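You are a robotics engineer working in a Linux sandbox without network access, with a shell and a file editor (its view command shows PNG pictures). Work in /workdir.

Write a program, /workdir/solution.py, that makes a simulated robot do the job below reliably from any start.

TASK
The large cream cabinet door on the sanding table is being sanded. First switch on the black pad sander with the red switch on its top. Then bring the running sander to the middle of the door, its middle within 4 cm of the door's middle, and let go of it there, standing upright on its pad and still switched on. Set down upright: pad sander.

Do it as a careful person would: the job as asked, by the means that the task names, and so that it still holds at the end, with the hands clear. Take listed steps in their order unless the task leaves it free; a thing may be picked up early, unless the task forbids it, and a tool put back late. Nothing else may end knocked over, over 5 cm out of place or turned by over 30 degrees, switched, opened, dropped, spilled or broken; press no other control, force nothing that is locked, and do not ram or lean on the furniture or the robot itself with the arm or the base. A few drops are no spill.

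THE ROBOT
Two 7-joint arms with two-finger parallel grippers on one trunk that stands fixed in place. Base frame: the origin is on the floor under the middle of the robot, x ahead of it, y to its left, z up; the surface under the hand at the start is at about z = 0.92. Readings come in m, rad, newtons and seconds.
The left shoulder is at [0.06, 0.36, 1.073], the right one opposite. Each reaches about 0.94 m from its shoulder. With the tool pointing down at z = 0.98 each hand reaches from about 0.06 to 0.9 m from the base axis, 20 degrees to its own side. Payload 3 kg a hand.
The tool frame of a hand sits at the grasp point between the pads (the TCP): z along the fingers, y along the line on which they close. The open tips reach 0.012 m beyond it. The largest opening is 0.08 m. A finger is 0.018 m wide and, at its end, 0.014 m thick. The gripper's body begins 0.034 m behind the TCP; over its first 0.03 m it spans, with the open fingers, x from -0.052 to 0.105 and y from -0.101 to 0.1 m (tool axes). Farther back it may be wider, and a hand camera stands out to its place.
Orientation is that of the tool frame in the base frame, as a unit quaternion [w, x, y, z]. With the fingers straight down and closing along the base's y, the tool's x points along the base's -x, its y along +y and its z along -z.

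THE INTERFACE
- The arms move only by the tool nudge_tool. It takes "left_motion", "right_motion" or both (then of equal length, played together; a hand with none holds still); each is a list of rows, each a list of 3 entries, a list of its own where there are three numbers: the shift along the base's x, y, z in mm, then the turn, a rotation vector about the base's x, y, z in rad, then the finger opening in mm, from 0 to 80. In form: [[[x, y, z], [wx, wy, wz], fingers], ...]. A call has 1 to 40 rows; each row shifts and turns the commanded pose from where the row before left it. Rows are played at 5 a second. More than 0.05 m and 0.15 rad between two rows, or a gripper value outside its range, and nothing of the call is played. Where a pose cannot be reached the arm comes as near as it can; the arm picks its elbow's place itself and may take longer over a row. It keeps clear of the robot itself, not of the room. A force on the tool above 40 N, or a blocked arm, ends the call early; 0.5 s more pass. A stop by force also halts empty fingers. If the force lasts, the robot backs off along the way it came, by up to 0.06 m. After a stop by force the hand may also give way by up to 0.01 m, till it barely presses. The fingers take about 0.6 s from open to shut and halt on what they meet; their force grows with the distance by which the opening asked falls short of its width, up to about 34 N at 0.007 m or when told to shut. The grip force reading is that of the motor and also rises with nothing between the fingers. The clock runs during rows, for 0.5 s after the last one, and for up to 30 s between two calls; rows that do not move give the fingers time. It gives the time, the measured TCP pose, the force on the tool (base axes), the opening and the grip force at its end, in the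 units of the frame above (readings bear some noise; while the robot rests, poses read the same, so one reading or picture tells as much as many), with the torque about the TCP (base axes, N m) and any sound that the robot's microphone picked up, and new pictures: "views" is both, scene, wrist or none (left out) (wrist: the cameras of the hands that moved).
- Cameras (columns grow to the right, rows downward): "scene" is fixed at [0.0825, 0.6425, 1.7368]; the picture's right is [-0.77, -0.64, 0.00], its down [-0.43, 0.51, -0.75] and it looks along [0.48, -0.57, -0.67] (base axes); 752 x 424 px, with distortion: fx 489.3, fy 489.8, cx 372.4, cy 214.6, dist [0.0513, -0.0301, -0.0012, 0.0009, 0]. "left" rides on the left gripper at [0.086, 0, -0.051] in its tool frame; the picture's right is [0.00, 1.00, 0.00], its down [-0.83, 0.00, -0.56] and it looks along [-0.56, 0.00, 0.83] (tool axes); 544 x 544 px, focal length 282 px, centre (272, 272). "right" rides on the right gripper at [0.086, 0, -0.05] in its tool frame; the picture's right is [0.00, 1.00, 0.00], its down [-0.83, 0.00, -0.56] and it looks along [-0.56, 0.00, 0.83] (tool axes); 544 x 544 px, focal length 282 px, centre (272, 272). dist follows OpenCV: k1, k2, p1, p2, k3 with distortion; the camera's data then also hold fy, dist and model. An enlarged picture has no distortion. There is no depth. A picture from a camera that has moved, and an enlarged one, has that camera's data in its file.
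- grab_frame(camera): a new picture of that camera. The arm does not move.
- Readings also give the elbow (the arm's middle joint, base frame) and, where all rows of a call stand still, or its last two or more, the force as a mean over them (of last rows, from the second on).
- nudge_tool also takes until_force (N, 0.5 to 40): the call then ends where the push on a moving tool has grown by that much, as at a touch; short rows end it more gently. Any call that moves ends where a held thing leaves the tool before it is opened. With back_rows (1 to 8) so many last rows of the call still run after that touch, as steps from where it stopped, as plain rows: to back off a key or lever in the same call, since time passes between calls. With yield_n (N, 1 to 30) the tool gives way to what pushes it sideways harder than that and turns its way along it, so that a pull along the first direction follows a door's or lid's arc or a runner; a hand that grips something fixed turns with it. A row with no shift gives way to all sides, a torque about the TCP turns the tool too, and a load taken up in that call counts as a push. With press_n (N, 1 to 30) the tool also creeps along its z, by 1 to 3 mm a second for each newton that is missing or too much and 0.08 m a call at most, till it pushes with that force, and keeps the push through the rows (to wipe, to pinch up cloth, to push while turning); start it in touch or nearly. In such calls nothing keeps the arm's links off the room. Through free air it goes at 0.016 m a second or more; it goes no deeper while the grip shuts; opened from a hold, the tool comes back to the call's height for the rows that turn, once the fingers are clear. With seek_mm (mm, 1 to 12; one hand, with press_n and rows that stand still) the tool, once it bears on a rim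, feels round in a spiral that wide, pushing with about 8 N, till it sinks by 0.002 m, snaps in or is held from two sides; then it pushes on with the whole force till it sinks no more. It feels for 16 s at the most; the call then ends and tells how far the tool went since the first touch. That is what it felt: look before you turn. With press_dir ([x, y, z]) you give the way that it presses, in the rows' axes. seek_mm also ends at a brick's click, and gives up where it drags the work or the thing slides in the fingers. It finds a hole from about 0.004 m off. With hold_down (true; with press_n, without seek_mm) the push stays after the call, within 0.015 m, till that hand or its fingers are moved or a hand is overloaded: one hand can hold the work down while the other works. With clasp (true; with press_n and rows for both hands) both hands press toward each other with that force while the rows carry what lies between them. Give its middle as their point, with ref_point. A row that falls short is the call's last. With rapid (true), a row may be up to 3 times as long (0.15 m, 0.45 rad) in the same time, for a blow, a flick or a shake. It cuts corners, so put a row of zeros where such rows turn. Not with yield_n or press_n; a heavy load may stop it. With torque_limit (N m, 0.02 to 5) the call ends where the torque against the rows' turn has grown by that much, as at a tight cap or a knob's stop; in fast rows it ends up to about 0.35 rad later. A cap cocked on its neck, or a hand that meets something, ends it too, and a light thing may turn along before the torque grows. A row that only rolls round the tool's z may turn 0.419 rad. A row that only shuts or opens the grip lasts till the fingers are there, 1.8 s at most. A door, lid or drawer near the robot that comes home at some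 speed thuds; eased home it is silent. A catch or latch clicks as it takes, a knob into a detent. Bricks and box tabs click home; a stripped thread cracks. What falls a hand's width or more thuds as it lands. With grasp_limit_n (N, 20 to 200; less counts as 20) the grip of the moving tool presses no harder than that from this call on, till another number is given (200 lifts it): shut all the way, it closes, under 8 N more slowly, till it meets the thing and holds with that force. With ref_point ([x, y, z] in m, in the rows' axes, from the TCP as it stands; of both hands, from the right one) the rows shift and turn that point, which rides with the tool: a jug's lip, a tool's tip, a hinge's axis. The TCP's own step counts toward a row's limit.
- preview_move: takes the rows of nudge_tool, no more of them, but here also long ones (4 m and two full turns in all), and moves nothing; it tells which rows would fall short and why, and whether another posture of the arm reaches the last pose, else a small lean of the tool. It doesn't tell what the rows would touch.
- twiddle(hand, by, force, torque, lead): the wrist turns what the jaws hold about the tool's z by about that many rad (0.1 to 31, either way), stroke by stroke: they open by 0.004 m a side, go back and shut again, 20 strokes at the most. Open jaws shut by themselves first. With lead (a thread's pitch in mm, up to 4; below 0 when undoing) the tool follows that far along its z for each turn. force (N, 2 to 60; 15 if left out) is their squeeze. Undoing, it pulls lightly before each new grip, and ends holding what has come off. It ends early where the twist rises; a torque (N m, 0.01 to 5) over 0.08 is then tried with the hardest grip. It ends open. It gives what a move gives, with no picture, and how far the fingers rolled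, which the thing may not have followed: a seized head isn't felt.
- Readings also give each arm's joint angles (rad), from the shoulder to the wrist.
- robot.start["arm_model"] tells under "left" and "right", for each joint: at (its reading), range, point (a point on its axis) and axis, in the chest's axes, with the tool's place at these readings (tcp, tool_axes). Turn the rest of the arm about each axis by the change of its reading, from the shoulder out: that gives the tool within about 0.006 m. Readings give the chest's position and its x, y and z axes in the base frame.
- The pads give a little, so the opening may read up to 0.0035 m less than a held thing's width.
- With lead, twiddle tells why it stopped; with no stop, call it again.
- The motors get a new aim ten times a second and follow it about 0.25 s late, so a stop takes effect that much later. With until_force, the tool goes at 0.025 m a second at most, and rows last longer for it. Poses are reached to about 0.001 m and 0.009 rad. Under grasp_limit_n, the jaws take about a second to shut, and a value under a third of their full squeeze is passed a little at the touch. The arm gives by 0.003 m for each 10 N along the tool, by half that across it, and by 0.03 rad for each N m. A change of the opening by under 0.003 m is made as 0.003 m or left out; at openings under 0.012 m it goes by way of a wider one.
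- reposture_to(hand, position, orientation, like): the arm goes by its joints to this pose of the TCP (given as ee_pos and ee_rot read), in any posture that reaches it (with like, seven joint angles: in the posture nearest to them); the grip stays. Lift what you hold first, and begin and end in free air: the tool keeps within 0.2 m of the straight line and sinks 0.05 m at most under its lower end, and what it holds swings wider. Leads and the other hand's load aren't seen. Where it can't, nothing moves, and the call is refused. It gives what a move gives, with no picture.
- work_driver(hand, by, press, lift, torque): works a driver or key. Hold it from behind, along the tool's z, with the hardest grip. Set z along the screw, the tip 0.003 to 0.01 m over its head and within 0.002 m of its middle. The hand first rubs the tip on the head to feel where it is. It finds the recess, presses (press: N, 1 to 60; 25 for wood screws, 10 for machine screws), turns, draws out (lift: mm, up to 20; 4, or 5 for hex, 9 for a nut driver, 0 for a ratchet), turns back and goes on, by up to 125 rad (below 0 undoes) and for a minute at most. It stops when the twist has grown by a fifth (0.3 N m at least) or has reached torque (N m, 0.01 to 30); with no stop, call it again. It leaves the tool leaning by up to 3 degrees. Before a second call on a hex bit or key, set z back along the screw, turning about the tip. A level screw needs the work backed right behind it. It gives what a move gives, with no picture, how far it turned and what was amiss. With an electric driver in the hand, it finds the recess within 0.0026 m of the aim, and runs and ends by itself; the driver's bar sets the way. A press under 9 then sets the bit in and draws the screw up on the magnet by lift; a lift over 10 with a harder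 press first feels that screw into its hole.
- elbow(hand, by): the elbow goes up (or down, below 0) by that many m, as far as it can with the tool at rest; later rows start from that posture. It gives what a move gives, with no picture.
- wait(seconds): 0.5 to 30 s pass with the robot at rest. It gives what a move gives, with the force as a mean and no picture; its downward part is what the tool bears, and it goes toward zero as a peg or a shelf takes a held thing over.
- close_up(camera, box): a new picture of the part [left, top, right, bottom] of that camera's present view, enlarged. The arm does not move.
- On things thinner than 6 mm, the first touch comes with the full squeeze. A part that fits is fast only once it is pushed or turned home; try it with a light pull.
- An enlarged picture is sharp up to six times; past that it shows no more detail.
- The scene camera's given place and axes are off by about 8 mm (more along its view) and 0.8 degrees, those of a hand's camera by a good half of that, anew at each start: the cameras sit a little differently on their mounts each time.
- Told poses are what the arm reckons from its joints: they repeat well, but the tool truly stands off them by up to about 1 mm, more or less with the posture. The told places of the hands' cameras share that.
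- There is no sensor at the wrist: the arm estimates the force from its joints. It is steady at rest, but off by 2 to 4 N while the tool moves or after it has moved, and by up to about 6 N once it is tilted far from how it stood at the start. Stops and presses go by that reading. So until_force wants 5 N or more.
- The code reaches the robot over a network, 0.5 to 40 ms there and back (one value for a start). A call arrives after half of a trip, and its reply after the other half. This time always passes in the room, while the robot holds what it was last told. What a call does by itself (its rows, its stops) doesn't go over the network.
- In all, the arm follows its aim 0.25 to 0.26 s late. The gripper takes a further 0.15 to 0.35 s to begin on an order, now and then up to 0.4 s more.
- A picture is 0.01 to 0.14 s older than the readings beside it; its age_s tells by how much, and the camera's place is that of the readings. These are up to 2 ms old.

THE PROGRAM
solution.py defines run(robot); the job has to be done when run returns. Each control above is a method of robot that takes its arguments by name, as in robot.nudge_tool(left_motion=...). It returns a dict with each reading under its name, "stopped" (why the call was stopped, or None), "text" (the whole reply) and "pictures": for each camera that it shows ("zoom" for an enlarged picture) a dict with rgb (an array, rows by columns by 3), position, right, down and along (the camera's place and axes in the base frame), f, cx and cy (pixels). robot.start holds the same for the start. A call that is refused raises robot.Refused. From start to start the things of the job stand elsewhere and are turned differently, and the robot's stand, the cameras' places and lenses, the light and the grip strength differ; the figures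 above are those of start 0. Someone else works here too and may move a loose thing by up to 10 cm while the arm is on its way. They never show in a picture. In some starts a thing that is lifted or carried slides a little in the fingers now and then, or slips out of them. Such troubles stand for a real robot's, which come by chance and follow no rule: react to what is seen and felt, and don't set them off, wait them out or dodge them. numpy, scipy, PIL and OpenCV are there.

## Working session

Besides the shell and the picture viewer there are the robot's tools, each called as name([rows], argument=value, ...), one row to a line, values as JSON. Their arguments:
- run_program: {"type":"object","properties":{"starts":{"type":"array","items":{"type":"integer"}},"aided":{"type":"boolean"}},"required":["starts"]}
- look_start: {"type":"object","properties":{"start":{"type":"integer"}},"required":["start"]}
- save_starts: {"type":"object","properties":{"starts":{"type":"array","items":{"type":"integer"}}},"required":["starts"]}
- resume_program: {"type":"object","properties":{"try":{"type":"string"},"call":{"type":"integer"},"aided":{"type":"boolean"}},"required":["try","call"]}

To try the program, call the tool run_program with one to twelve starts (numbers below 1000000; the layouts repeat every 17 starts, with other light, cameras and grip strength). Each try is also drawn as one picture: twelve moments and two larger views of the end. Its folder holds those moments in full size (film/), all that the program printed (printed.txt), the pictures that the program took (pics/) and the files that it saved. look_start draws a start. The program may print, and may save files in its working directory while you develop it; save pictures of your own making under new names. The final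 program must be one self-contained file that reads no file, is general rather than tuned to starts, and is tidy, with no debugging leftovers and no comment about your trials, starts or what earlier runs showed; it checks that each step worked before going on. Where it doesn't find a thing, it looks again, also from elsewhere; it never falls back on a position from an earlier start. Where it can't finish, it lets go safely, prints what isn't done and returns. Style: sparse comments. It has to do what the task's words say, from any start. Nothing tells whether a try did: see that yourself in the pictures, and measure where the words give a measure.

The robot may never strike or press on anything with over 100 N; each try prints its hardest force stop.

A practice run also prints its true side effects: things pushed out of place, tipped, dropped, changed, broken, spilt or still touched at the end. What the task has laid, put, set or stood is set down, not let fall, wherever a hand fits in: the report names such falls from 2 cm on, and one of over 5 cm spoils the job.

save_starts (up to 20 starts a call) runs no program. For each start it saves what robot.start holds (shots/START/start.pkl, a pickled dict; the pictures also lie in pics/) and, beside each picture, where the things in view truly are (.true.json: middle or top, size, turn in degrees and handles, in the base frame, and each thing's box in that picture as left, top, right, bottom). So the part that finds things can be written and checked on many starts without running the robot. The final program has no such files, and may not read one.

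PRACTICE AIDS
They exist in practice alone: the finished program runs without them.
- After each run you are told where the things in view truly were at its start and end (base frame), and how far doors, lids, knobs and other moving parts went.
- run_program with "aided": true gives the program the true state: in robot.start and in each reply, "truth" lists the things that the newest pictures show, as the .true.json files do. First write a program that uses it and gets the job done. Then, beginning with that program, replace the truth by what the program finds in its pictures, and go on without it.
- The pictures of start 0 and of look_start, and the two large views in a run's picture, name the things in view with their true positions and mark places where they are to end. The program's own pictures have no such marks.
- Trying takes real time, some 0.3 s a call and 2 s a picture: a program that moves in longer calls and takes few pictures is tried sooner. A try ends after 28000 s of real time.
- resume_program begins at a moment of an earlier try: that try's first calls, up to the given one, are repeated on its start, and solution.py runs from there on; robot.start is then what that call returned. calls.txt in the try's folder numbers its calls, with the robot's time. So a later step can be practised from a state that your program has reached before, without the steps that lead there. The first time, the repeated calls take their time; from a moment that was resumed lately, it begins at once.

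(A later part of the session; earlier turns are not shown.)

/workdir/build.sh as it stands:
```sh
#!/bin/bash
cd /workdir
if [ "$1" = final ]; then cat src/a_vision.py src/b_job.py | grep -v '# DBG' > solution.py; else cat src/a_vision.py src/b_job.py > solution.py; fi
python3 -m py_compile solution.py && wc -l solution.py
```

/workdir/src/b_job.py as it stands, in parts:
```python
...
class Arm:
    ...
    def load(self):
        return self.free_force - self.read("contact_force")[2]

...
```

run_program(starts=[1012,1013,1014,1015,1016,52341,77120,90417,123457,234568,345679,456790], aided=false)

```text
start 1012: the program ran to its end; ended at 97 s after 53 calls; force stops 0; side effects: none; picture: runs/021_start1012/film.png
truly, at the start (base frame, m): sander switch middle [0.67, 0.207, 1.062], slid to 0.0 (shut 0.0, open 0.01); pad sander middle [0.67, 0.217, 0.997], turned -90.0 degrees; large cabinet door middle [0.7, -0.029, 0.93], turned -90.0 degrees; sander battery middle [0.67, 0.265, 1.05], turned -90.0 degrees
truly, at the end (base frame, m): sander switch middle [0.706, -0.048, 1.062], slid to 0.01 (shut 0.0, open 0.01); pad sander middle [0.706, -0.028, 0.997], turned -90.0 degrees; large cabinet door middle [0.7, -0.029, 0.93], turned -90.0 degrees; sander battery middle [0.706, 0.02, 1.05], turned -90.0 degrees
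truly, parts that move: sander switch slides from 0 (shut) to 10 (open) mm: 0 at the start, 0 to 10 on the way, 10 at the end
Done: the sander stands, switched on, 9 mm from the middle of the door.

start 1013: the program ran to its end; ended at 97 s after 53 calls; force stops 0; side effects: none; picture: runs/021_start1013/film.png
truly, at the start (base frame, m): sander switch middle [0.67, 0.186, 1.062], slid to 0.0 (shut 0.0, open 0.01); pad sander middle [0.67, 0.196, 0.997], turned -90.0 degrees; large cabinet door middle [0.7, -0.05, 0.93], turned -90.0 degrees; sander battery middle [0.67, 0.244, 1.05], turned -90.0 degrees
truly, at the end (base frame, m): sander switch middle [0.696, -0.078, 1.062], slid to 0.01 (shut 0.0, open 0.01); pad sander middle [0.696, -0.058, 0.997], turned -90.0 degrees; large cabinet door middle [0.7, -0.05, 0.93], turned -90.0 degrees; sander battery middle [0.696, -0.01, 1.05], turned -90.0 degrees
truly, parts that move: sander switch slides from 0 (shut) to 10 (open) mm: 0 at the start, 0 to 10 on the way, 10 at the end
Done: the sander stands, switched on, 5 mm from the middle of the door.

start 1014: the program ran to its end; ended at 158 s after 85 calls; force stops 0; side effects: none; picture: runs/021_start1014/film.png
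truly, at the start (base frame, m): sander switch middle [0.62, 0.039, 1.062], slid to 0.0 (shut 0.0, open 0.01); pad sander middle [0.62, 0.049, 0.997], turned -90.0 degrees; large cabinet door middle [0.65, -0.197, 0.93], turned -90.0 degrees; sander battery middle [0.62, 0.097, 1.05], turned -90.0 degrees
truly, at the end (base frame, m): sander switch middle [0.65, -0.215, 1.062], slid to 0.01 (shut 0.0, open 0.01); pad sander middle [0.65, -0.195, 0.997], turned -91.0 degrees; large cabinet door middle [0.65, -0.197, 0.93], turned -90.0 degrees; sander battery middle [0.651, -0.147, 1.05], turned -91.0 degrees
truly, parts that move: sander switch slides from 0 (shut) to 10 (open) mm: 0 at the start, 0 to 10 on the way, 10 at the end
Looking again: the sander has slipped in the fingers.
Looking again: the sander has slipped in the fingers.
Done: the sander stands, switched on, 5 mm from the middle of the door.

start 1015: the program ran to its end; ended at 134 s after 72 calls; force stops 0; side effects: none; picture: runs/021_start1015/film.png
truly, at the start (base frame, m): sander switch middle [0.727, 0.086, 1.062], slid to 0.0 (shut 0.0, open 0.01); pad sander middle [0.727, 0.096, 0.997], turned -90.0 degrees; large cabinet door middle [0.757, -0.15, 0.93], turned -90.0 degrees; sander battery middle [0.727, 0.144, 1.05], turned -90.0 degrees
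truly, at the end (base frame, m): sander switch middle [0.756, -0.168, 1.062], slid to 0.01 (shut 0.0, open 0.01); pad sander middle [0.756, -0.148, 0.997], turned -90.0 degrees; large cabinet door middle [0.757, -0.15, 0.93], turned -90.0 degrees; sander battery middle [0.756, -0.1, 1.05], turned -90.0 degrees
truly, parts that move: sander switch slides from 0 (shut) to 10 (open) mm: 0 at the start, 0 to 10 on the way, 10 at the end
Looking again: the fingers did not meet the switch.
Done: the sander stands, switched on, 3 mm from the middle of the door.

start 1016: the program ran to its end; ended at 98 s after 54 calls; force stops 0; side effects: none; picture: runs/021_start1016/film.png
truly, at the start (base frame, m): sander switch middle [0.62, 0.07, 1.062], slid to 0.0 (shut 0.0, open 0.01); pad sander middle [0.62, 0.08, 0.997], turned -90.0 degrees; large cabinet door middle [0.65, -0.166, 0.93], turned -90.0 degrees; sander battery middle [0.62, 0.128, 1.05], turned -90.0 degrees
truly, at the end (base frame, m): sander switch middle [0.653, -0.183, 1.062], slid to 0.01 (shut 0.0, open 0.01); pad sander middle [0.653, -0.163, 0.997], turned -91.0 degrees; large cabinet door middle [0.65, -0.166, 0.93], turned -90.0 degrees; sander battery middle [0.654, -0.115, 1.05], turned -91.0 degrees
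truly, parts that move: sander switch slides from 0 (shut) to 10 (open) mm: 0 at the start, 0 to 10 on the way, 10 at the end
Done: the sander stands, switched on, 8 mm from the middle of the door.

start 52341: the program ran to its end; ended at 97 s after 54 calls; force stops 0; side effects: none; picture: runs/021_start52341/film.png
truly, at the start (base frame, m): sander switch middle [0.684, 0.086, 1.062], slid to 0.0 (shut 0.0, open 0.01); pad sander middle [0.684, 0.096, 0.997], turned -90.0 degrees; large cabinet door middle [0.714, -0.15, 0.93], turned -90.0 degrees; sander battery middle [0.684, 0.144, 1.05], turned -90.0 degrees
truly, at the end (base frame, m): sander switch middle [0.721, -0.166, 1.062], slid to 0.01 (shut 0.0, open 0.01); pad sander middle [0.721, -0.146, 0.997], turned -90.0 degrees; large cabinet door middle [0.714, -0.15, 0.93], turned -90.0 degrees; sander battery middle [0.72, -0.098, 1.05], turned -90.0 degrees
truly, parts that move: sander switch slides from 0 (shut) to 10 (open) mm: 0 at the start, 0 to 10 on the way, 10 at the end
Done: the sander stands, switched on, 13 mm from the middle of the door.

start 77120: the program ran to its end; ended at 130 s after 69 calls; force stops 0; side effects: none; picture: runs/021_start77120/film.png
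truly, at the start (base frame, m): sander switch middle [0.62, 0.081, 1.062], slid to 0.0 (shut 0.0, open 0.01); pad sander middle [0.62, 0.091, 0.997], turned -90.0 degrees; large cabinet door middle [0.65, -0.155, 0.93], turned -90.0 degrees; sander battery middle [0.62, 0.139, 1.05], turned -90.0 degrees
truly, at the end (base frame, m): sander switch middle [0.652, -0.178, 1.062], slid to 0.0099 (shut 0.0, open 0.01); pad sander middle [0.652, -0.158, 0.997], turned -90.0 degrees; large cabinet door middle [0.65, -0.155, 0.93], turned -90.0 degrees; sander battery middle [0.652, -0.11, 1.05], turned -90.0 degrees
truly, parts that move: sander switch slides from 0 (shut) to 10 (open) mm: 0 at the start, 0 to 10 on the way, 9.9 at the end
Looking again: the sander has slipped in the fingers.
Done: the sander stands, switched on, 8 mm from the middle of the door.

start 90417: the program ran to its end; ended at 97 s after 53 calls; force stops 0; side effects: none; picture: runs/021_start90417/film.png
truly, at the start (base frame, m): sander switch middle [0.62, 0.039, 1.062], slid to 0.0 (shut 0.0, open 0.01); pad sander middle [0.62, 0.049, 0.997], turned -90.0 degrees; large cabinet door middle [0.65, -0.197, 0.93], turned -90.0 degrees; sander battery middle [0.62, 0.097, 1.05], turned -90.0 degrees
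truly, at the end (base frame, m): sander switch middle [0.65, -0.213, 1.062], slid to 0.01 (shut 0.0, open 0.01); pad sander middle [0.65, -0.193, 0.997], turned -90.0 degrees; large cabinet door middle [0.65, -0.197, 0.93], turned -90.0 degrees; sander battery middle [0.65, -0.145, 1.05], turned -90.0 degrees
truly, parts that move: sander switch slides from 0 (shut) to 10 (open) mm: 0 at the start, 0 to 10 on the way, 10 at the end
Done: the sander stands, switched on, 5 mm from the middle of the door.

start 123457: the program ran to its end; ended at 98 s after 53 calls; force stops 0; side effects: none; picture: runs/021_start123457/film.png
truly, at the start (base frame, m): sander switch middle [0.62, 0.188, 1.062], slid to 0.0 (shut 0.0, open 0.01); pad sander middle [0.62, 0.198, 0.997], turned -90.0 degrees; large cabinet door middle [0.65, -0.048, 0.93], turned -90.0 degrees; sander battery middle [0.62, 0.246, 1.05], turned -90.0 degrees
truly, at the end (base frame, m): sander switch middle [0.648, -0.073, 1.062], slid to 0.0099 (shut 0.0, open 0.01); pad sander middle [0.648, -0.054, 0.997], turned -90.0 degrees; large cabinet door middle [0.65, -0.048, 0.93], turned -90.0 degrees; sander battery middle [0.648, -0.006, 1.05], turned -90.0 degrees
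truly, parts that move: sander switch slides from 0 (shut) to 10 (open) mm: 0 at the start, 0 to 10 on the way, 9.9 at the end
Done: the sander stands, switched on, 5 mm from the middle of the door.

start 234568: the program ran to its end; ended at 88 s after 47 calls; force stops 0; side effects: none; picture: runs/021_start234568/film.png
truly, at the start (base frame, m): sander switch middle [0.62, -0.003, 1.062], slid to 0.0 (shut 0.0, open 0.01); pad sander middle [0.62, 0.007, 0.997], turned -90.0 degrees; large cabinet door middle [0.65, -0.239, 0.93], turned -90.0 degrees; sander battery middle [0.62, 0.055, 1.05], turned -90.0 degrees
truly, at the end (base frame, m): sander switch middle [0.648, -0.248, 1.062], slid to 0.01 (shut 0.0, open 0.01); pad sander middle [0.648, -0.228, 0.997], turned -91.0 degrees; large cabinet door middle [0.65, -0.239, 0.93], turned -90.0 degrees; sander battery middle [0.649, -0.18, 1.05], turned -91.0 degrees
truly, parts that move: sander switch slides from 0 (shut) to 10 (open) mm: 0 at the start, 0 to 10 on the way, 10 at the end
Done: the sander stands, switched on, 5 mm from the middle of the door.

start 345679: the program ran to its end; ended at 96 s after 54 calls; force stops 0; side effects: none; picture: runs/021_start345679/film.png
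truly, at the start (base frame, m): sander switch middle [0.5, 0.186, 1.062], slid to 0.0 (shut 0.0, open 0.01); pad sander middle [0.5, 0.196, 0.997], turned -90.0 degrees; large cabinet door middle [0.53, -0.05, 0.93], turned -90.0 degrees; sander battery middle [0.5, 0.244, 1.05], turned -90.0 degrees
truly, at the end (base frame, m): sander switch middle [0.527, -0.07, 1.062], slid to 0.01 (shut 0.0, open 0.01); pad sander middle [0.527, -0.05, 0.997], turned -91.0 degrees; large cabinet door middle [0.53, -0.05, 0.93], turned -90.0 degrees; sander battery middle [0.528, -0.002, 1.05], turned -91.0 degrees
truly, parts that move: sander switch slides from 0 (shut) to 10 (open) mm: 0 at the start, 0 to 10 on the way, 10 at the end
Done: the sander stands, switched on, 1 mm from the middle of the door.

start 456790: the program ran to its end; ended at 96 s after 53 calls; force stops 0; side effects: none; picture: runs/021_start456790/film.png
truly, at the start (base frame, m): sander switch middle [0.548, 0.186, 1.062], slid to 0.0 (shut 0.0, open 0.01); pad sander middle [0.548, 0.196, 0.997], turned -90.0 degrees; large cabinet door middle [0.578, -0.05, 0.93], turned -90.0 degrees; sander battery middle [0.548, 0.244, 1.05], turned -90.0 degrees
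truly, at the end (base frame, m): sander switch middle [0.578, -0.067, 1.062], slid to 0.01 (shut 0.0, open 0.01); pad sander middle [0.578, -0.047, 0.997], turned -91.0 degrees; large cabinet door middle [0.578, -0.05, 0.93], turned -90.0 degrees; sander battery middle [0.578, 0.001, 1.05], turned -91.0 degrees
truly, parts that move: sander switch slides from 0 (shut) to 10 (open) mm: 0 at the start, 0 to 10 on the way, 10 at the end
Done: the sander stands, switched on, 5 mm from the middle of the door.
```

```bash
cd /workdir && cut -c1-260 runs/021_start1015/calls.txt | head -50; ls runs/021_start1015/pics | head -40
```

```text
1 4.7 s nudge_tool
2 7.8 s nudge_tool
3 7.8 s grab_frame
4 10.3 s nudge_tool
5 10.3 s grab_frame
6 13.4 s nudge_tool
7 13.4 s grab_frame
8 16.0 s nudge_tool
9 16.1 s grab_frame
10 17.3 s nudge_tool
11 17.3 s grab_frame
12 19.8 s nudge_tool
13 21.3 s nudge_tool
14 25.0 s nudge_tool
15 26.3 s nudge_tool
16 27.4 s nudge_tool
17 32.0 s nudge_tool
18 34.8 s nudge_tool
19 34.8 s grab_frame
20 40.3 s nudge_tool
21 44.4 s nudge_tool
22 44.4 s grab_frame
23 46.9 s nudge_tool
24 46.9 s grab_frame
25 49.9 s nudge_tool
26 49.9 s grab_frame
27 52.6 s nudge_tool
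28 52.6 s grab_frame
29 53.8 s nudge_tool
30 53.8 s grab_frame
31 55.9 s nudge_tool
32 57.4 s nudge_tool
33 61.0 s nudge_tool
34 62.2 s nudge_tool
35 63.7 s nudge_tool
36 65.6 s nudge_tool
37 67.9 s nudge_tool
38 69.0 s nudge_tool
39 70.3 s nudge_tool
40 74.8 s nudge_tool
41 77.6 s nudge_tool
42 77.6 s grab_frame
43 83.0 s nudge_tool
44 83.0 s grab_frame
45 85.5 s nudge_tool
46 85.5 s grab_frame
47 88.5 s nudge_tool
48 88.5 s grab_frame
49 91.2 s nudge_tool
50 91.2 s grab_frame
000_left.json
000_left.png
000_right.json
000_right.png
000_scene.json
000_scene.png
004_left.json
004_left.png
006_left.json
006_left.png
009_left.json
009_left.png
011_left.json
011_left.png
013_left.json
013_left.png
024_right.json
024_right.png
028_left.json
028_left.png
031_left.json
031_left.png
033_left.json
033_left.png
036_left.json
036_left.png
038_left.json
038_left.png
053_right.json
053_right.png
056_right.json
056_right.png
058_right.json
058_right.png
061_right.json
061_right.png
063_right.json
063_right.png
065_right.json
065_right.png
```

View /workdir/runs/021_start1015/film.png

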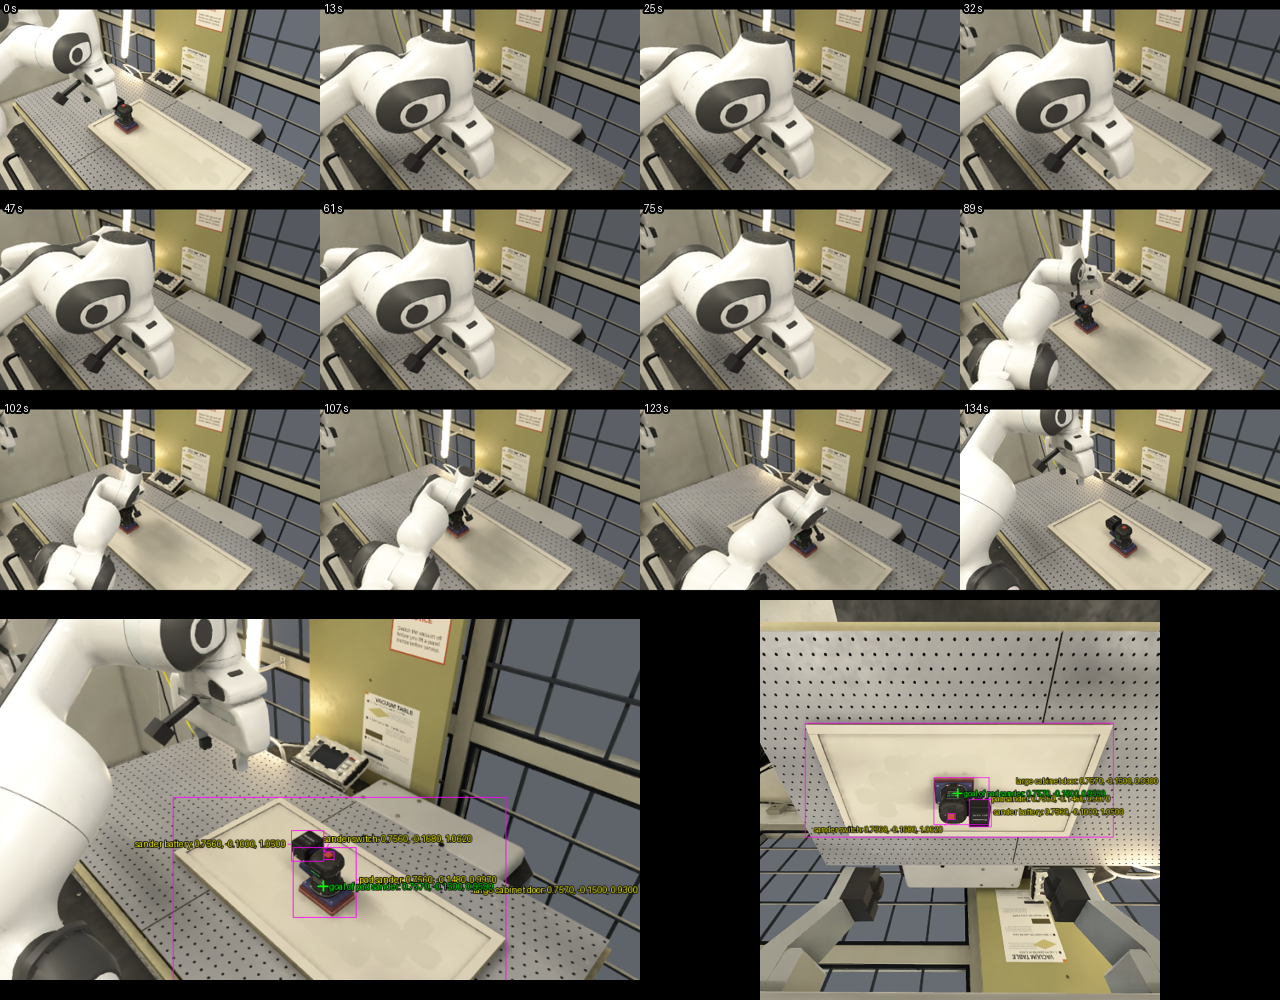

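View /workdir/runs/021_start1014/film.png

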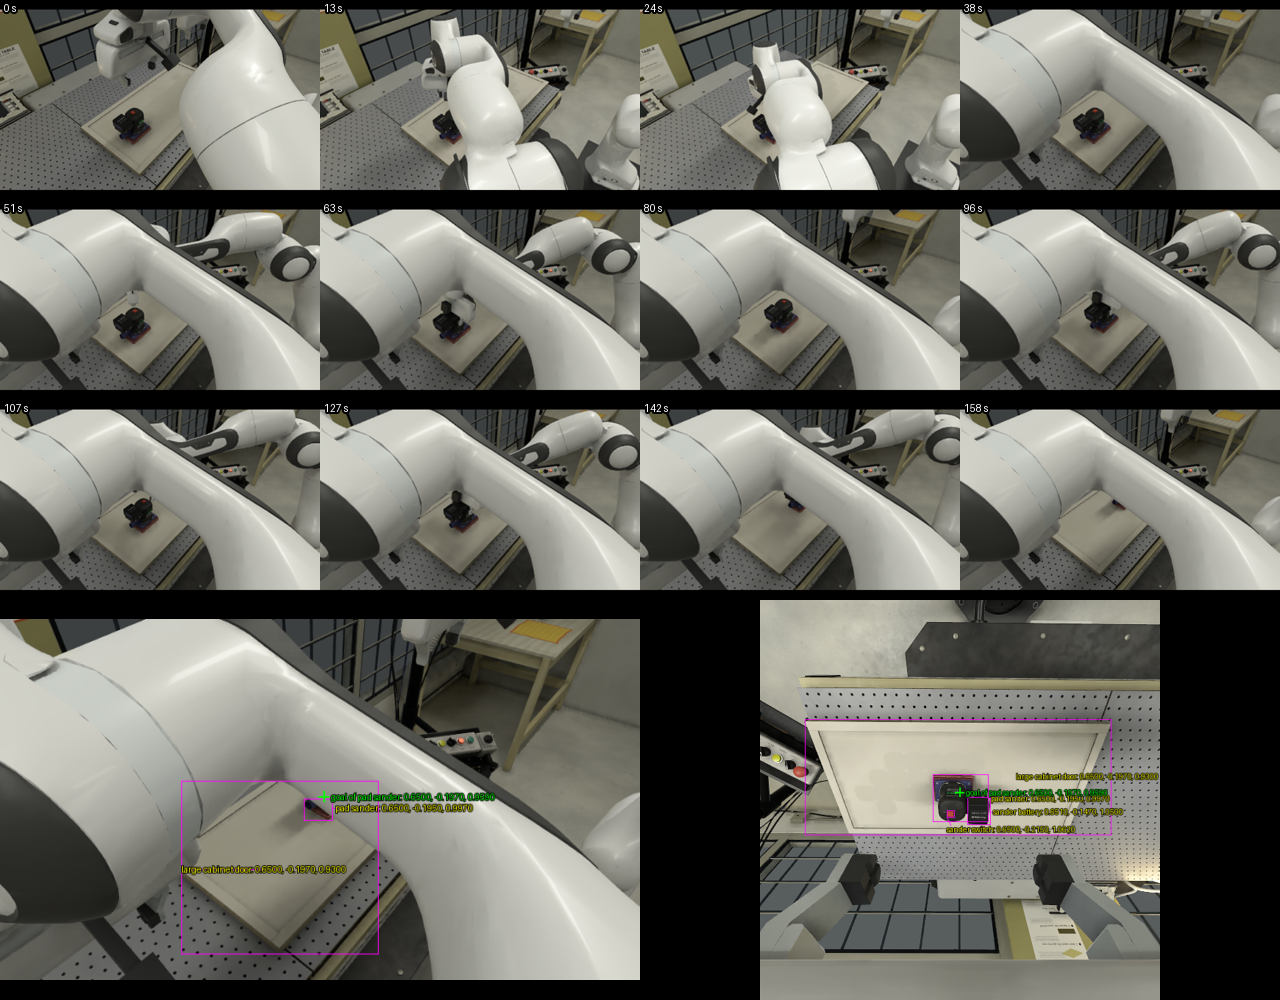

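```bash
cd /workdir && cp solution.py tmp/final_021.py && grep -n "DBG" src/b_job.py | cut -c1-220 && ./build.sh
```

```text
73:        if self.reading["stopped"]: print("      stop:", self.reading["t"], self.reading["stopped"][11:70], self.read("contact_force"), self.read("gripper_width"))  # DBG
128:        print("      down", self.load.round(1), self.position, self.read("gripper_width"))  # DBG
223:            show("survey", arm, seen); print("      door", middle, middle is not None and dbg)  # DBG
232:        show("look", arm, seen)  # DBG
259:        print("      mount", (1000 * error).round(1), round(1000 * misfit, 1))  # DBG
311:        print("      touch", arm.position, (1000 * offset[2]).round(1))  # DBG
324:        print("      pushed", arm.position, arm.read("contact_force"))  # DBG
359:        print("   carry", arm.hand, attitude.round(2), shift.round(3))  # DBG
371:        print("      grip", arm.position, arm.read("gripper_width"), arm.read("grip_force"))  # DBG
381:            print("      carried", arm.position, arm.load.round(1), arm.read("gripper_width")); arm.view()  # DBG
387:def show(tag, arm, seen):  # DBG
388:    print("  ", tag, arm.hand, arm.reading["t"], seen and f"{(1000 * seen.head).round(1)} {np.degrees(seen.pose[3:]).round(1)} m {seen.match:.2f} slide {seen.slide and round(1000 * seen.slide, 1)}")  # DBG
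389:# DBG
390:# DBG
392:    global print; import builtins; log = open("log.txt", "w"); print = lambda *a: (builtins.print(*a, file=log, flush=True), str(a[0]).startswith(" ") or builtins.print(*a))  # DBG
727 solution.py
```

run_program(starts=[1015], aided=false)

```text
start 1015: the program ran to its end; ended at 98 s after 57 calls; force stops 0; side effects: none; picture: runs/022_start1015/film.png
truly, at the start (base frame, m): sander switch middle [0.727, 0.086, 1.062], slid to 0.0 (shut 0.0, open 0.01); pad sander middle [0.727, 0.096, 0.997], turned -90.0 degrees; large cabinet door middle [0.757, -0.15, 0.93], turned -90.0 degrees; sander battery middle [0.727, 0.144, 1.05], turned -90.0 degrees
truly, at the end (base frame, m): sander switch middle [0.756, -0.165, 1.062], slid to 0.01 (shut 0.0, open 0.01); pad sander middle [0.756, -0.145, 0.997], turned -90.0 degrees; large cabinet door middle [0.757, -0.15, 0.93], turned -90.0 degrees; sander battery middle [0.756, -0.097, 1.05], turned -90.0 degrees
truly, parts that move: sander switch slides from 0 (shut) to 10 (open) mm: 0 at the start, 0 to 10 on the way, 10 at the end
Done: the sander stands, switched on, 5 mm from the middle of the door.
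```

```bash
cd /workdir && cat runs/022_start1015/log.txt | head -30; head -20 runs/022_start1015/calls.txt; echo; grep -h "touch \[" runs/0*/log.txt | awk '{print $NF}' | sort -n | tr '\n' ' '; echo; for r in 021 022; do python3 - <<E
import json,glob
for p in sorted(glob.glob('/workdir/runs/${r}_start1015/pics/0[01]*_left.json')):
    d=json.load(open(p)); print(p[14:], [round(x,4) for x in d['position']], [round(x,3) for x in d['along']])
E
done
```

```text
   look left 8.1 [ 730.6   79.  1061. ] [-89.8   0.2   0.2] m 0.96 slide 0.4
   look left 10.6 [ 730.7   78.5 1061. ] [-89.7   0.1   0.1] m 0.91 slide -0.1
   look left 13.6 [ 728.7   76.9 1060.4] [-90.3  -0.7   0.1] m 0.86 slide 0.3
   look left 16.2 [ 725.4   77.3 1061. ] [-90.   -0.4  -0.2] m 0.95 slide 0.0
      mount [ 1.6 -2.5 -2.5] 0.5
   look left 17.5 [ 727.2   80.4 1061.9] [-90.   -0.1  -0. ] m 0.95 slide -0.4
      stop: 25.4 row 16 (left hand): the force on the tool changed by as muc [ 0.5 -0.1  1.3] 0.0
      touch [0.7269 0.0862 1.0795] -1.4
      pushed [0.728 0.091 1.075] [0.  2.2 2.2]
   survey right 42.1 [ 730.5   82.2 1057.1] [-89.9   0.   -0. ] m 0.93 slide 10.1
      door [ 0.756  -0.1422  0.941 ] (90, 0.95, [0.85, 0.87, 0.88, 0.81])
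   carry right [0.38 0.   1.57] [ 0.025 -0.241 -0.   ]
   look right 47.1 [ 729.2   80.2 1058.4] [-89.9   0.2   0. ] m 0.89 slide 10.7
   look right 49.6 [ 730.    79.  1057.6] [-89.8   0.2   0.3] m 0.97 slide 10.4
   look right 52.7 [ 726.8   80.3 1058. ] [-89.9   0.1   0.1] m 0.87 slide 11.0
   look right 55.3 [ 724.4   78.9 1057.5] [-90.2   0.   -0.2] m 0.90 slide 10.5
      mount [-2.9 -0.5 -3.5] 0.4
   look right 57.0 [ 727.4   78.2 1058.7] [-89.9   2.    0.1] m 0.73 slide 11.1
      grip [0.7269 0.0902 1.044 ] 0.0723 33.2
      carried [0.7268 0.09   1.0566] 9.0 0.0723
      carried [0.7366 0.0206 1.0576] 8.1 0.0723
      carried [ 0.7462 -0.0502  1.0573] 8.2 0.0723
      carried [ 0.7552 -0.1186  1.0571] 9.3 0.0723
      stop: 81.4 row 12 (right hand): the force on the tool changed by as mu [-2.   1.5 -6.9] 0.0723
      down 0.6 [ 0.7553 -0.1493  1.0442] 0.0723
   survey right 97.5 [ 760.  -161.7 1056.3] [-90.1   0.    0. ] m 0.96 slide 10.8
      door [ 0.756      -0.14706539  0.941     ] (90, 0.94, [0.8, 0.85, 0.83, 0.8])
Done: the sander stands, switched on, 5 mm from the middle of the door.
1 5.0 s nudge_tool
2 8.1 s nudge_tool
3 8.1 s grab_frame
4 10.6 s nudge_tool
5 10.6 s grab_frame
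6 13.6 s nudge_tool
7 13.6 s grab_frame
8 16.2 s nudge_tool
9 16.2 s grab_frame
10 17.5 s nudge_tool
11 17.5 s grab_frame
12 20.1 s nudge_tool
13 21.6 s nudge_tool
14 25.4 s nudge_tool
15 26.5 s nudge_tool
16 28.0 s nudge_tool
17 30.1 s nudge_tool
18 32.4 s nudge_tool
19 33.5 s nudge_tool
20 34.9 s nudge_tool

-2.6 -2.5 -2.3 -2.3 -2.1 -1.9 -1.9 -1.8 -1.8 -1.8 -1.7 -1.7 -1.7 -1.6 -1.5 -1.5 -1.5 -1.4 -1.4 -1.4 -1.3 -1.3 -1.2 -1.2 -1.1 -1.0 -1.0 -0.9 -0.7 -0.6 -0.5 -0.5 -0.3 -0.3 -0.2 0.0 0.4 0.4 0.8 1.9 2.3 3.0 4.0 
021_start1015/pics/000_left.json [0.3592, 0.192, 1.4064] [0.564, -0.0, -0.826]
021_start1015/pics/004_left.json [0.6245, 0.05, 1.1907] [0.684, 0.155, -0.713]
021_start1015/pics/006_left.json [0.6578, 0.1314, 1.2058] [0.505, -0.29, -0.813]
021_start1015/pics/009_left.json [0.6784, 0.1468, 1.2089] [0.359, -0.438, -0.824]
021_start1015/pics/011_left.json [0.733, 0.1655, 1.2096] [-0.001, -0.564, -0.826]
021_start1015/pics/013_left.json [0.7265, 0.1744, 1.1725] [-0.001, -0.563, -0.826]
022_start1015/pics/000_left.json [0.3592, 0.192, 1.4064] [0.564, -0.0, -0.826]
022_start1015/pics/004_left.json [0.6245, 0.0497, 1.1902] [0.684, 0.157, -0.712]
022_start1015/pics/006_left.json [0.6575, 0.1311, 1.2067] [0.504, -0.29, -0.814]
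022_start1015/pics/009_left.json [0.6778, 0.1458, 1.2084] [0.36, -0.436, -0.825]
022_start1015/pics/011_left.json [0.7341, 0.1671, 1.2091] [-0.005, -0.566, -0.825]
022_start1015/pics/013_left.json [0.7276, 0.1736, 1.1717] [-0.005, -0.56, -0.829]
```

```bash
cd /workdir && for f in runs/01[3-9]*/log.txt runs/022*/log.txt; do grep -B1 "touch \[" $f | tr '\n' ' ' | sed -E 's/ +/ /g; s/\(.*as mu[c]?//' | sed "s|^|$f |"; echo; done | cut -c1-160; sed -n 296,326p src/b_job.py
```

```text
runs/015_start300/log.txt  stop: 23.8 row 16  [-0.7 -0.8 1.8] 0.0 touch [0.622 0.0382 1.0788] -1.9 
runs/015_start301/log.txt  stop: 22.4 row 12  [-1.5 0.5 2.8] 0.0 touch [0.7263 0.0859 1.0796] -1.5 
runs/015_start302/log.txt  stop: 23.5 row 15  [-1.7 0.2 0.3] 0.0 touch [0.6192 0.0691 1.0779] -2.3 
runs/015_start303/log.txt  stop: 24.5 row 16  [0.5 0. 1.3] 0.0 touch [0.7429 0.1861 1.0788] -2.3 
runs/015_start304/log.txt  stop: 24.3 row 16  [1.2 1.4 0.8] 0.0 touch [0.6831 0.0855 1.0788] -1.8 
runs/015_start305/log.txt  stop: 24.2 row 15  [-1.9 -1.9 1.4] 0.0 touch [0.6844 0.0854 1.079 ] -2.1 
runs/015_start306/log.txt  stop: 23.8 row 13  [ 0.2 -0.2 2.8] 0.0 touch [0.5479 0.186 1.0791] -1.8 
runs/015_start307/log.txt  stop: 23.9 row 14  [1.4 0.9 1.6] 0.0 touch [0.5 0.1856 1.0788] -1.4 
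runs/015_start308/log.txt  stop: 23.2 row 14  [-1. -1.6 2. ] 0.0 touch [ 0.6197 -0.0038 1.0794] -1.1 
runs/015_start309/log.txt  stop: 48.6 row 15  [ 1. -0.2 -0.7] 0.0 touch [0.6198 0.1892 1.079 ] -1.8 
runs/015_start310/log.txt  stop: 24.3 row 16  [ 0.6 -0.2 0.9] 0.0 touch [0.7198 0.1174 1.0793] -2.6 
runs/015_start311/log.txt  stop: 24.3 row 14  [-2.2 -1. 1.4] 0.0 touch [ 0.6208 -0.0253 1.0792] 0.4 
runs/016_start301/log.txt  stop: 90.2 row 14  [-2.5 0.8 2.4] 0.0 touch [0.8171 0.0607 1.0824] 0.8 
runs/016_start303/log.txt  stop: 92.1 row 15  [-0.6 0.3 2.2] 0.0 touch [0.8247 0.1868 1.0806] -0.2 
runs/016_start304/log.txt  stop: 93.8 row 16  [-0.5 0.6 0.3] 0.0 touch [0.7384 0.0178 1.0795] -0.3 
runs/016_start306/log.txt  stop: 89.9 row 14  [1.2 0.4 1.2] 0.0 touch [0.4558 0.1856 1.0821] -1.0 
runs/016_start307/log.txt  stop: 87.5 row 15  [ 1.8 -0.5 1.6] 0.0 touch [0.5687 0.2325 1.082 ] -1.7 
runs/016_start311/log.txt  stop: 85.5 row 14  [ 0.3 -1.4 1.7] 0.0 touch [0.6223 0.0254 1.0788] -0.7 

runs/017_start307/log.txt  stop: 93.7 row 14  [ 0.4 -1.1 2.1] 0.0 touch [0.4098 0.1836 1.082 ] -0.5 
runs/017_start309/log.txt  stop: 93.2 row 14  [ 1.9 -0.9 0.4] 0.0 touch [0.5518 0.2495 1.082 ] -0.6 

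runs/017_start315/log.txt  stop: 94.5 row 15  [-0.7 1.2 -0.5] 0.0 touch [0.743 0.1261 1.0786] -1.5 
runs/017_start320/log.txt  stop: 96.3 row 15  [0.3 1.6 2.4] 0.0 touch [0.8217 0.147 1.0794] 0.4 



runs/019_start301/log.txt  stop: 164.1 row 10  [-0.7 1.4 1.3] 0.0 touch [0.8422 0.0749 1.0844] 4.0 
runs/019_start310/log.txt  stop: 100.8 row 13  [-0.8 0. 2.1] 0.0 touch [0.8261 0.1128 1.0829] 1.9 
runs/019_start318/log.txt  stop: 100.2 row 12  [ 0.3 -0.9 2.5] 0.0 touch [0.8287 0.0784 1.0811] 2.3 
runs/019_start337/log.txt  stop: 104.5 row 11  [1.7 0.1 1.6] 0.0 touch [0.836 0.1395 1.0812] 3.0 
runs/022_start1015/log.txt  stop: 25.4 row 16  [ 0.5 -0.1 1.3] 0.0 touch [0.7269 0.0862 1.0795] -1.4 
        """Slides the switch forward from behind with the shut fingers."""
        slide = np.clip(self.sander.slide, 0, SWITCH_TRAVEL)
        above = np.array([SWITCH_OFF[0] + slide, 0, SWITCH_HEIGHT + FINGER_TIP])
        arm, attitude = self.plan_push()
        arm.calibrated = False
        attitude = self.approach(arm, above, attitude, 0.04)
        seen = self.sander
        top = seen.at(above)

        # A light touch on the switch's top tells its height.
        arm.rest(4, 0)
        arm.go(top + 0.009 * UP, attitude, speed=0.05, within=0.0015)
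        if not arm.feel(top - 0.006 * UP, 6, step=0.001):
            raise Setback("the fingers did not meet the switch")
        offset = (arm.position[2] - top[2]) * UP
        print("      touch", arm.position, (1000 * offset[2]).round(1))  # DBG

        def level_with_switch(x):
            return seen.at([x, 0, above[2] - 0.0045]) + offset

        behind = level_with_switch(BEHIND_SWITCH + slide / 2)
        arm.go(arm.position + 0.005 * UP, speed=0.03)
        arm.go(behind + 0.010 * UP, attitude, speed=0.03, within=0.001)
        arm.feel(behind, 6, step=0.0015)
        if arm.position[2] > behind[2] + 0.002:
            raise Setback("the fingers did not get in behind the switch")
        home = SWITCH_OFF[0] + SWITCH_TRAVEL - (SWITCH_WIDTH + FINGER_WIDTH) / 2
        arm.feel(level_with_switch(home + 0.0045), 12)
        print("      pushed", arm.position, arm.read("contact_force"))  # DBG
        arm.go(level_with_switch(home) + 0.008 * UP, speed=0.03)
```

```bash
cd /workdir && sed -i 's/if not arm.feel(top - 0.006 \* UP, 6, step=0.001):/if not arm.feel(top - 0.010 * UP, 6, step=0.001):/' src/b_job.py && ./build.sh final && diff solution.py tmp/final_021.py; grep -c DBG solution.py; python3 -c "
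s=[3001,3002,3003,3004,3005,3006,3007,3008,3009,3010,3011,3012]; print([x%17 for x in s])"
```

```text
711 solution.py
627c627
<         if not arm.feel(top - 0.010 * UP, 6, step=0.001):
---
>         if not arm.feel(top - 0.006 * UP, 6, step=0.001):
0
[9, 10, 11, 12, 13, 14, 15, 16, 0, 1, 2, 3]
```

run_program(starts=[3001,3002,3003,3004,3005,3006,3007,3008,3009,3010,3011,3012], aided=false)

```text
start 3001: the program ran to its end; ended at 98 s after 53 calls; force stops 0; side effects: none; picture: runs/023_start3001/film.png
truly, at the start (base frame, m): sander switch middle [0.67, 0.207, 1.062], slid to 0.0 (shut 0.0, open 0.01); pad sander middle [0.67, 0.217, 0.997], turned -90.0 degrees; large cabinet door middle [0.7, -0.029, 0.93], turned -90.0 degrees; sander battery middle [0.67, 0.265, 1.05], turned -90.0 degrees
truly, at the end (base frame, m): sander switch middle [0.697, -0.048, 1.062], slid to 0.01 (shut 0.0, open 0.01); pad sander middle [0.697, -0.028, 0.997], turned -91.0 degrees; large cabinet door middle [0.7, -0.029, 0.93], turned -90.0 degrees; sander battery middle [0.698, 0.02, 1.05], turned -91.0 degrees
truly, parts that move: sander switch slides from 0 (shut) to 10 (open) mm: 0 at the start, 0 to 10 on the way, 10 at the end
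Done: the sander stands, switched on, 5 mm from the middle of the door.

start 3002: the program ran to its end; ended at 98 s after 53 calls; force stops 0; side effects: none; picture: runs/023_start3002/film.png
truly, at the start (base frame, m): sander switch middle [0.67, 0.186, 1.062], slid to 0.0 (shut 0.0, open 0.01); pad sander middle [0.67, 0.196, 0.997], turned -90.0 degrees; large cabinet door middle [0.7, -0.05, 0.93], turned -90.0 degrees; sander battery middle [0.67, 0.244, 1.05], turned -90.0 degrees
truly, at the end (base frame, m): sander switch middle [0.7, -0.075, 1.062], slid to 0.01 (shut 0.0, open 0.01); pad sander middle [0.701, -0.055, 0.997], turned -91.0 degrees; large cabinet door middle [0.7, -0.05, 0.93], turned -90.0 degrees; sander battery middle [0.701, -0.007, 1.05], turned -91.0 degrees
truly, parts that move: sander switch slides from 0 (shut) to 10 (open) mm: 0 at the start, 0 to 10 on the way, 10 at the end
Done: the sander stands, switched on, 5 mm from the middle of the door.

start 3003: the program ran to its end; ended at 96 s after 53 calls; force stops 0; side effects: none; picture: runs/023_start3003/film.png
truly, at the start (base frame, m): sander switch middle [0.62, 0.039, 1.062], slid to 0.0 (shut 0.0, open 0.01); pad sander middle [0.62, 0.049, 0.997], turned -90.0 degrees; large cabinet door middle [0.65, -0.197, 0.93], turned -90.0 degrees; sander battery middle [0.62, 0.097, 1.05], turned -90.0 degrees
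truly, at the end (base frame, m): sander switch middle [0.655, -0.219, 1.062], slid to 0.01 (shut 0.0, open 0.01); pad sander middle [0.655, -0.199, 0.997], turned -90.0 degrees; large cabinet door middle [0.65, -0.197, 0.93], turned -90.0 degrees; sander battery middle [0.655, -0.151, 1.05], turned -90.0 degrees
truly, parts that move: sander switch slides from 0 (shut) to 10 (open) mm: 0 at the start, 0 to 10 on the way, 10 at the end
Done: the sander stands, switched on, 8 mm from the middle of the door.

start 3004: the program ran to its end; ended at 95 s after 53 calls; force stops 0; side effects: none; picture: runs/023_start3004/film.png
truly, at the start (base frame, m): sander switch middle [0.727, 0.086, 1.062], slid to 0.0 (shut 0.0, open 0.01); pad sander middle [0.727, 0.096, 0.997], turned -90.0 degrees; large cabinet door middle [0.757, -0.15, 0.93], turned -90.0 degrees; sander battery middle [0.727, 0.144, 1.05], turned -90.0 degrees
truly, at the end (base frame, m): sander switch middle [0.764, -0.162, 1.062], slid to 0.01 (shut 0.0, open 0.01); pad sander middle [0.764, -0.142, 0.997], turned -90.0 degrees; large cabinet door middle [0.757, -0.15, 0.93], turned -90.0 degrees; sander battery middle [0.764, -0.094, 1.05], turned -90.0 degrees
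truly, parts that move: sander switch slides from 0 (shut) to 10 (open) mm: 0 at the start, 0 to 10 on the way, 10 at the end
Done: the sander stands, switched on, 14 mm from the middle of the door.

start 3005: the program ran to its end; ended at 134 s after 73 calls; force stops 0; side effects: none; picture: runs/023_start3005/film.png
truly, at the start (base frame, m): sander switch middle [0.62, 0.07, 1.062], slid to 0.0 (shut 0.0, open 0.01); pad sander middle [0.62, 0.08, 0.997], turned -90.0 degrees; large cabinet door middle [0.65, -0.166, 0.93], turned -90.0 degrees; sander battery middle [0.62, 0.128, 1.05], turned -90.0 degrees
truly, at the end (base frame, m): sander switch middle [0.641, -0.183, 1.062], slid to 0.01 (shut 0.0, open 0.01); pad sander middle [0.643, -0.163, 0.997], turned -94.0 degrees; large cabinet door middle [0.65, -0.166, 0.93], turned -90.0 degrees; sander battery middle [0.647, -0.115, 1.05], turned -94.0 degrees
truly, parts that move: sander switch slides from 0 (shut) to 10 (open) mm: 0 at the start, 0 to 10 on the way, 10 at the end
Looking again: the sander has slipped in the fingers.
Done: the sander stands, switched on, 1 mm from the middle of the door.

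start 3006: the program ran to its end; ended at 140 s after 73 calls; force stops 0; side effects: none; picture: runs/023_start3006/film.png
truly, at the start (base frame, m): sander switch middle [0.743, 0.186, 1.062], slid to 0.0 (shut 0.0, open 0.01); pad sander middle [0.743, 0.196, 0.997], turned -90.0 degrees; large cabinet door middle [0.773, -0.05, 0.93], turned -90.0 degrees
truly, at the end (base frame, m): sander switch middle [0.772, -0.07, 1.062], slid to 0.0099 (shut 0.0, open 0.01); pad sander middle [0.773, -0.05, 0.997], turned -91.0 degrees; large cabinet door middle [0.773, -0.05, 0.93], turned -90.0 degrees; sander battery middle [0.774, -0.002, 1.05], turned -91.0 degrees
truly, parts that move: sander switch slides from 0 (shut) to 10 (open) mm: 0 at the start, 0 to 10 on the way, 9.9 at the end
Done: the sander stands, switched on, 2 mm from the middle of the door.

start 3007: the program ran to its end; ended at 127 s after 69 calls; force stops 0; side effects: none; picture: runs/023_start3007/film.png
truly, at the start (base frame, m): sander switch middle [0.684, 0.086, 1.062], slid to 0.0 (shut 0.0, open 0.01); pad sander middle [0.684, 0.096, 0.997], turned -90.0 degrees; large cabinet door middle [0.714, -0.15, 0.93], turned -90.0 degrees; sander battery middle [0.684, 0.144, 1.05], turned -90.0 degrees
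truly, at the end (base frame, m): sander switch middle [0.708, -0.17, 1.062], slid to 0.01 (shut 0.0, open 0.01); pad sander middle [0.708, -0.15, 0.997], turned -90.0 degrees; large cabinet door middle [0.714, -0.15, 0.93], turned -90.0 degrees; sander battery middle [0.708, -0.102, 1.05], turned -90.0 degrees
truly, parts that move: sander switch slides from 0 (shut) to 10 (open) mm: 0 at the start, 0 to 10 on the way, 10 at the end
Looking again: the sander has slipped in the fingers.
Done: the sander stands, switched on, 3 mm from the middle of the door.

start 3008: the program ran to its end; ended at 98 s after 53 calls; force stops 0; side effects: none; picture: runs/023_start3008/film.png
truly, at the start (base frame, m): sander switch middle [0.684, 0.086, 1.062], slid to 0.0 (shut 0.0, open 0.01); pad sander middle [0.684, 0.096, 0.997], turned -90.0 degrees; large cabinet door middle [0.714, -0.15, 0.93], turned -90.0 degrees; sander battery middle [0.684, 0.144, 1.05], turned -90.0 degrees
truly, at the end (base frame, m): sander switch middle [0.716, -0.166, 1.062], slid to 0.01 (shut 0.0, open 0.01); pad sander middle [0.716, -0.146, 0.997], turned -90.0 degrees; large cabinet door middle [0.714, -0.15, 0.93], turned -90.0 degrees; sander battery middle [0.716, -0.098, 1.05], turned -90.0 degrees
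truly, parts that move: sander switch slides from 0 (shut) to 10 (open) mm: 0 at the start, 0 to 10 on the way, 10 at the end
Done: the sander stands, switched on, 10 mm from the middle of the door.

start 3009: the program ran to its end; ended at 98 s after 53 calls; force stops 0; side effects: none; picture: runs/023_start3009/film.png
truly, at the start (base frame, m): sander switch middle [0.548, 0.186, 1.062], slid to 0.0 (shut 0.0, open 0.01); pad sander middle [0.548, 0.196, 0.997], turned -90.0 degrees; large cabinet door middle [0.578, -0.05, 0.93], turned -90.0 degrees; sander battery middle [0.548, 0.244, 1.05], turned -90.0 degrees
truly, at the end (base frame, m): sander switch middle [0.569, -0.069, 1.062], slid to 0.01 (shut 0.0, open 0.01); pad sander middle [0.569, -0.049, 0.997], turned -90.0 degrees; large cabinet door middle [0.578, -0.05, 0.93], turned -90.0 degrees; sander battery middle [0.569, -0.001, 1.05], turned -90.0 degrees
truly, parts that move: sander switch slides from 0 (shut) to 10 (open) mm: 0 at the start, 0 to 10 on the way, 10 at the end
Done: the sander stands, switched on, 3 mm from the middle of the door.

start 3010: the program ran to its end; ended at 96 s after 53 calls; force stops 0; side effects: none; picture: runs/023_start3010/film.png
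truly, at the start (base frame, m): sander switch middle [0.5, 0.186, 1.062], slid to 0.0 (shut 0.0, open 0.01); pad sander middle [0.5, 0.196, 0.997], turned -90.0 degrees; large cabinet door middle [0.53, -0.05, 0.93], turned -90.0 degrees; sander battery middle [0.5, 0.244, 1.05], turned -90.0 degrees
truly, at the end (base frame, m): sander switch middle [0.528, -0.059, 1.062], slid to 0.01 (shut 0.0, open 0.01); pad sander middle [0.528, -0.039, 0.997], turned -90.0 degrees; large cabinet door middle [0.53, -0.05, 0.93], turned -90.0 degrees; sander battery middle [0.528, 0.009, 1.05], turned -90.0 degrees
truly, parts that move: sander switch slides from 0 (shut) to 10 (open) mm: 0 at the start, 0 to 10 on the way, 10 at the end
Done: the sander stands, switched on, 7 mm from the middle of the door.

start 3011: the program ran to its end; ended at 118 s after 61 calls; force stops 0; side effects: none; picture: runs/023_start3011/film.png
truly, at the start (base frame, m): sander switch middle [0.62, -0.003, 1.062], slid to 0.0 (shut 0.0, open 0.01); pad sander middle [0.62, 0.007, 0.997], turned -90.0 degrees; large cabinet door middle [0.65, -0.239, 0.93], turned -90.0 degrees; sander battery middle [0.62, 0.055, 1.05], turned -90.0 degrees
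truly, at the end (base frame, m): sander switch middle [0.647, -0.257, 1.062], slid to 0.01 (shut 0.0, open 0.01); pad sander middle [0.648, -0.237, 0.997], turned -92.0 degrees; large cabinet door middle [0.65, -0.239, 0.93], turned -90.0 degrees; sander battery middle [0.649, -0.189, 1.05], turned -92.0 degrees
truly, parts that move: sander switch slides from 0 (shut) to 10 (open) mm: 0 at the start, 0 to 10 on the way, 10 at the end
Looking again: the sander has slipped in the fingers.
Done: the sander stands, switched on, 5 mm from the middle of the door.

start 3012: the program ran to its end; ended at 130 s after 70 calls; force stops 0; side effects: none; picture: runs/023_start3012/film.png
truly, at the start (base frame, m): sander switch middle [0.62, 0.188, 1.062], slid to 0.0 (shut 0.0, open 0.01); pad sander middle [0.62, 0.198, 0.997], turned -90.0 degrees; large cabinet door middle [0.65, -0.048, 0.93], turned -90.0 degrees; sander battery middle [0.62, 0.246, 1.05], turned -90.0 degrees
truly, at the end (base frame, m): sander switch middle [0.649, -0.067, 1.062], slid to 0.0099 (shut 0.0, open 0.01); pad sander middle [0.649, -0.047, 0.997], turned -90.0 degrees; large cabinet door middle [0.65, -0.048, 0.93], turned -90.0 degrees; sander battery middle [0.649, 0.001, 1.05], turned -90.0 degrees
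truly, parts that move: sander switch slides from 0 (shut) to 10 (open) mm: 0 at the start, 0 to 10 on the way, 9.9 at the end
Looking again: the sander has slipped in the fingers.
Done: the sander stands, switched on, 5 mm from the middle of the door.
```

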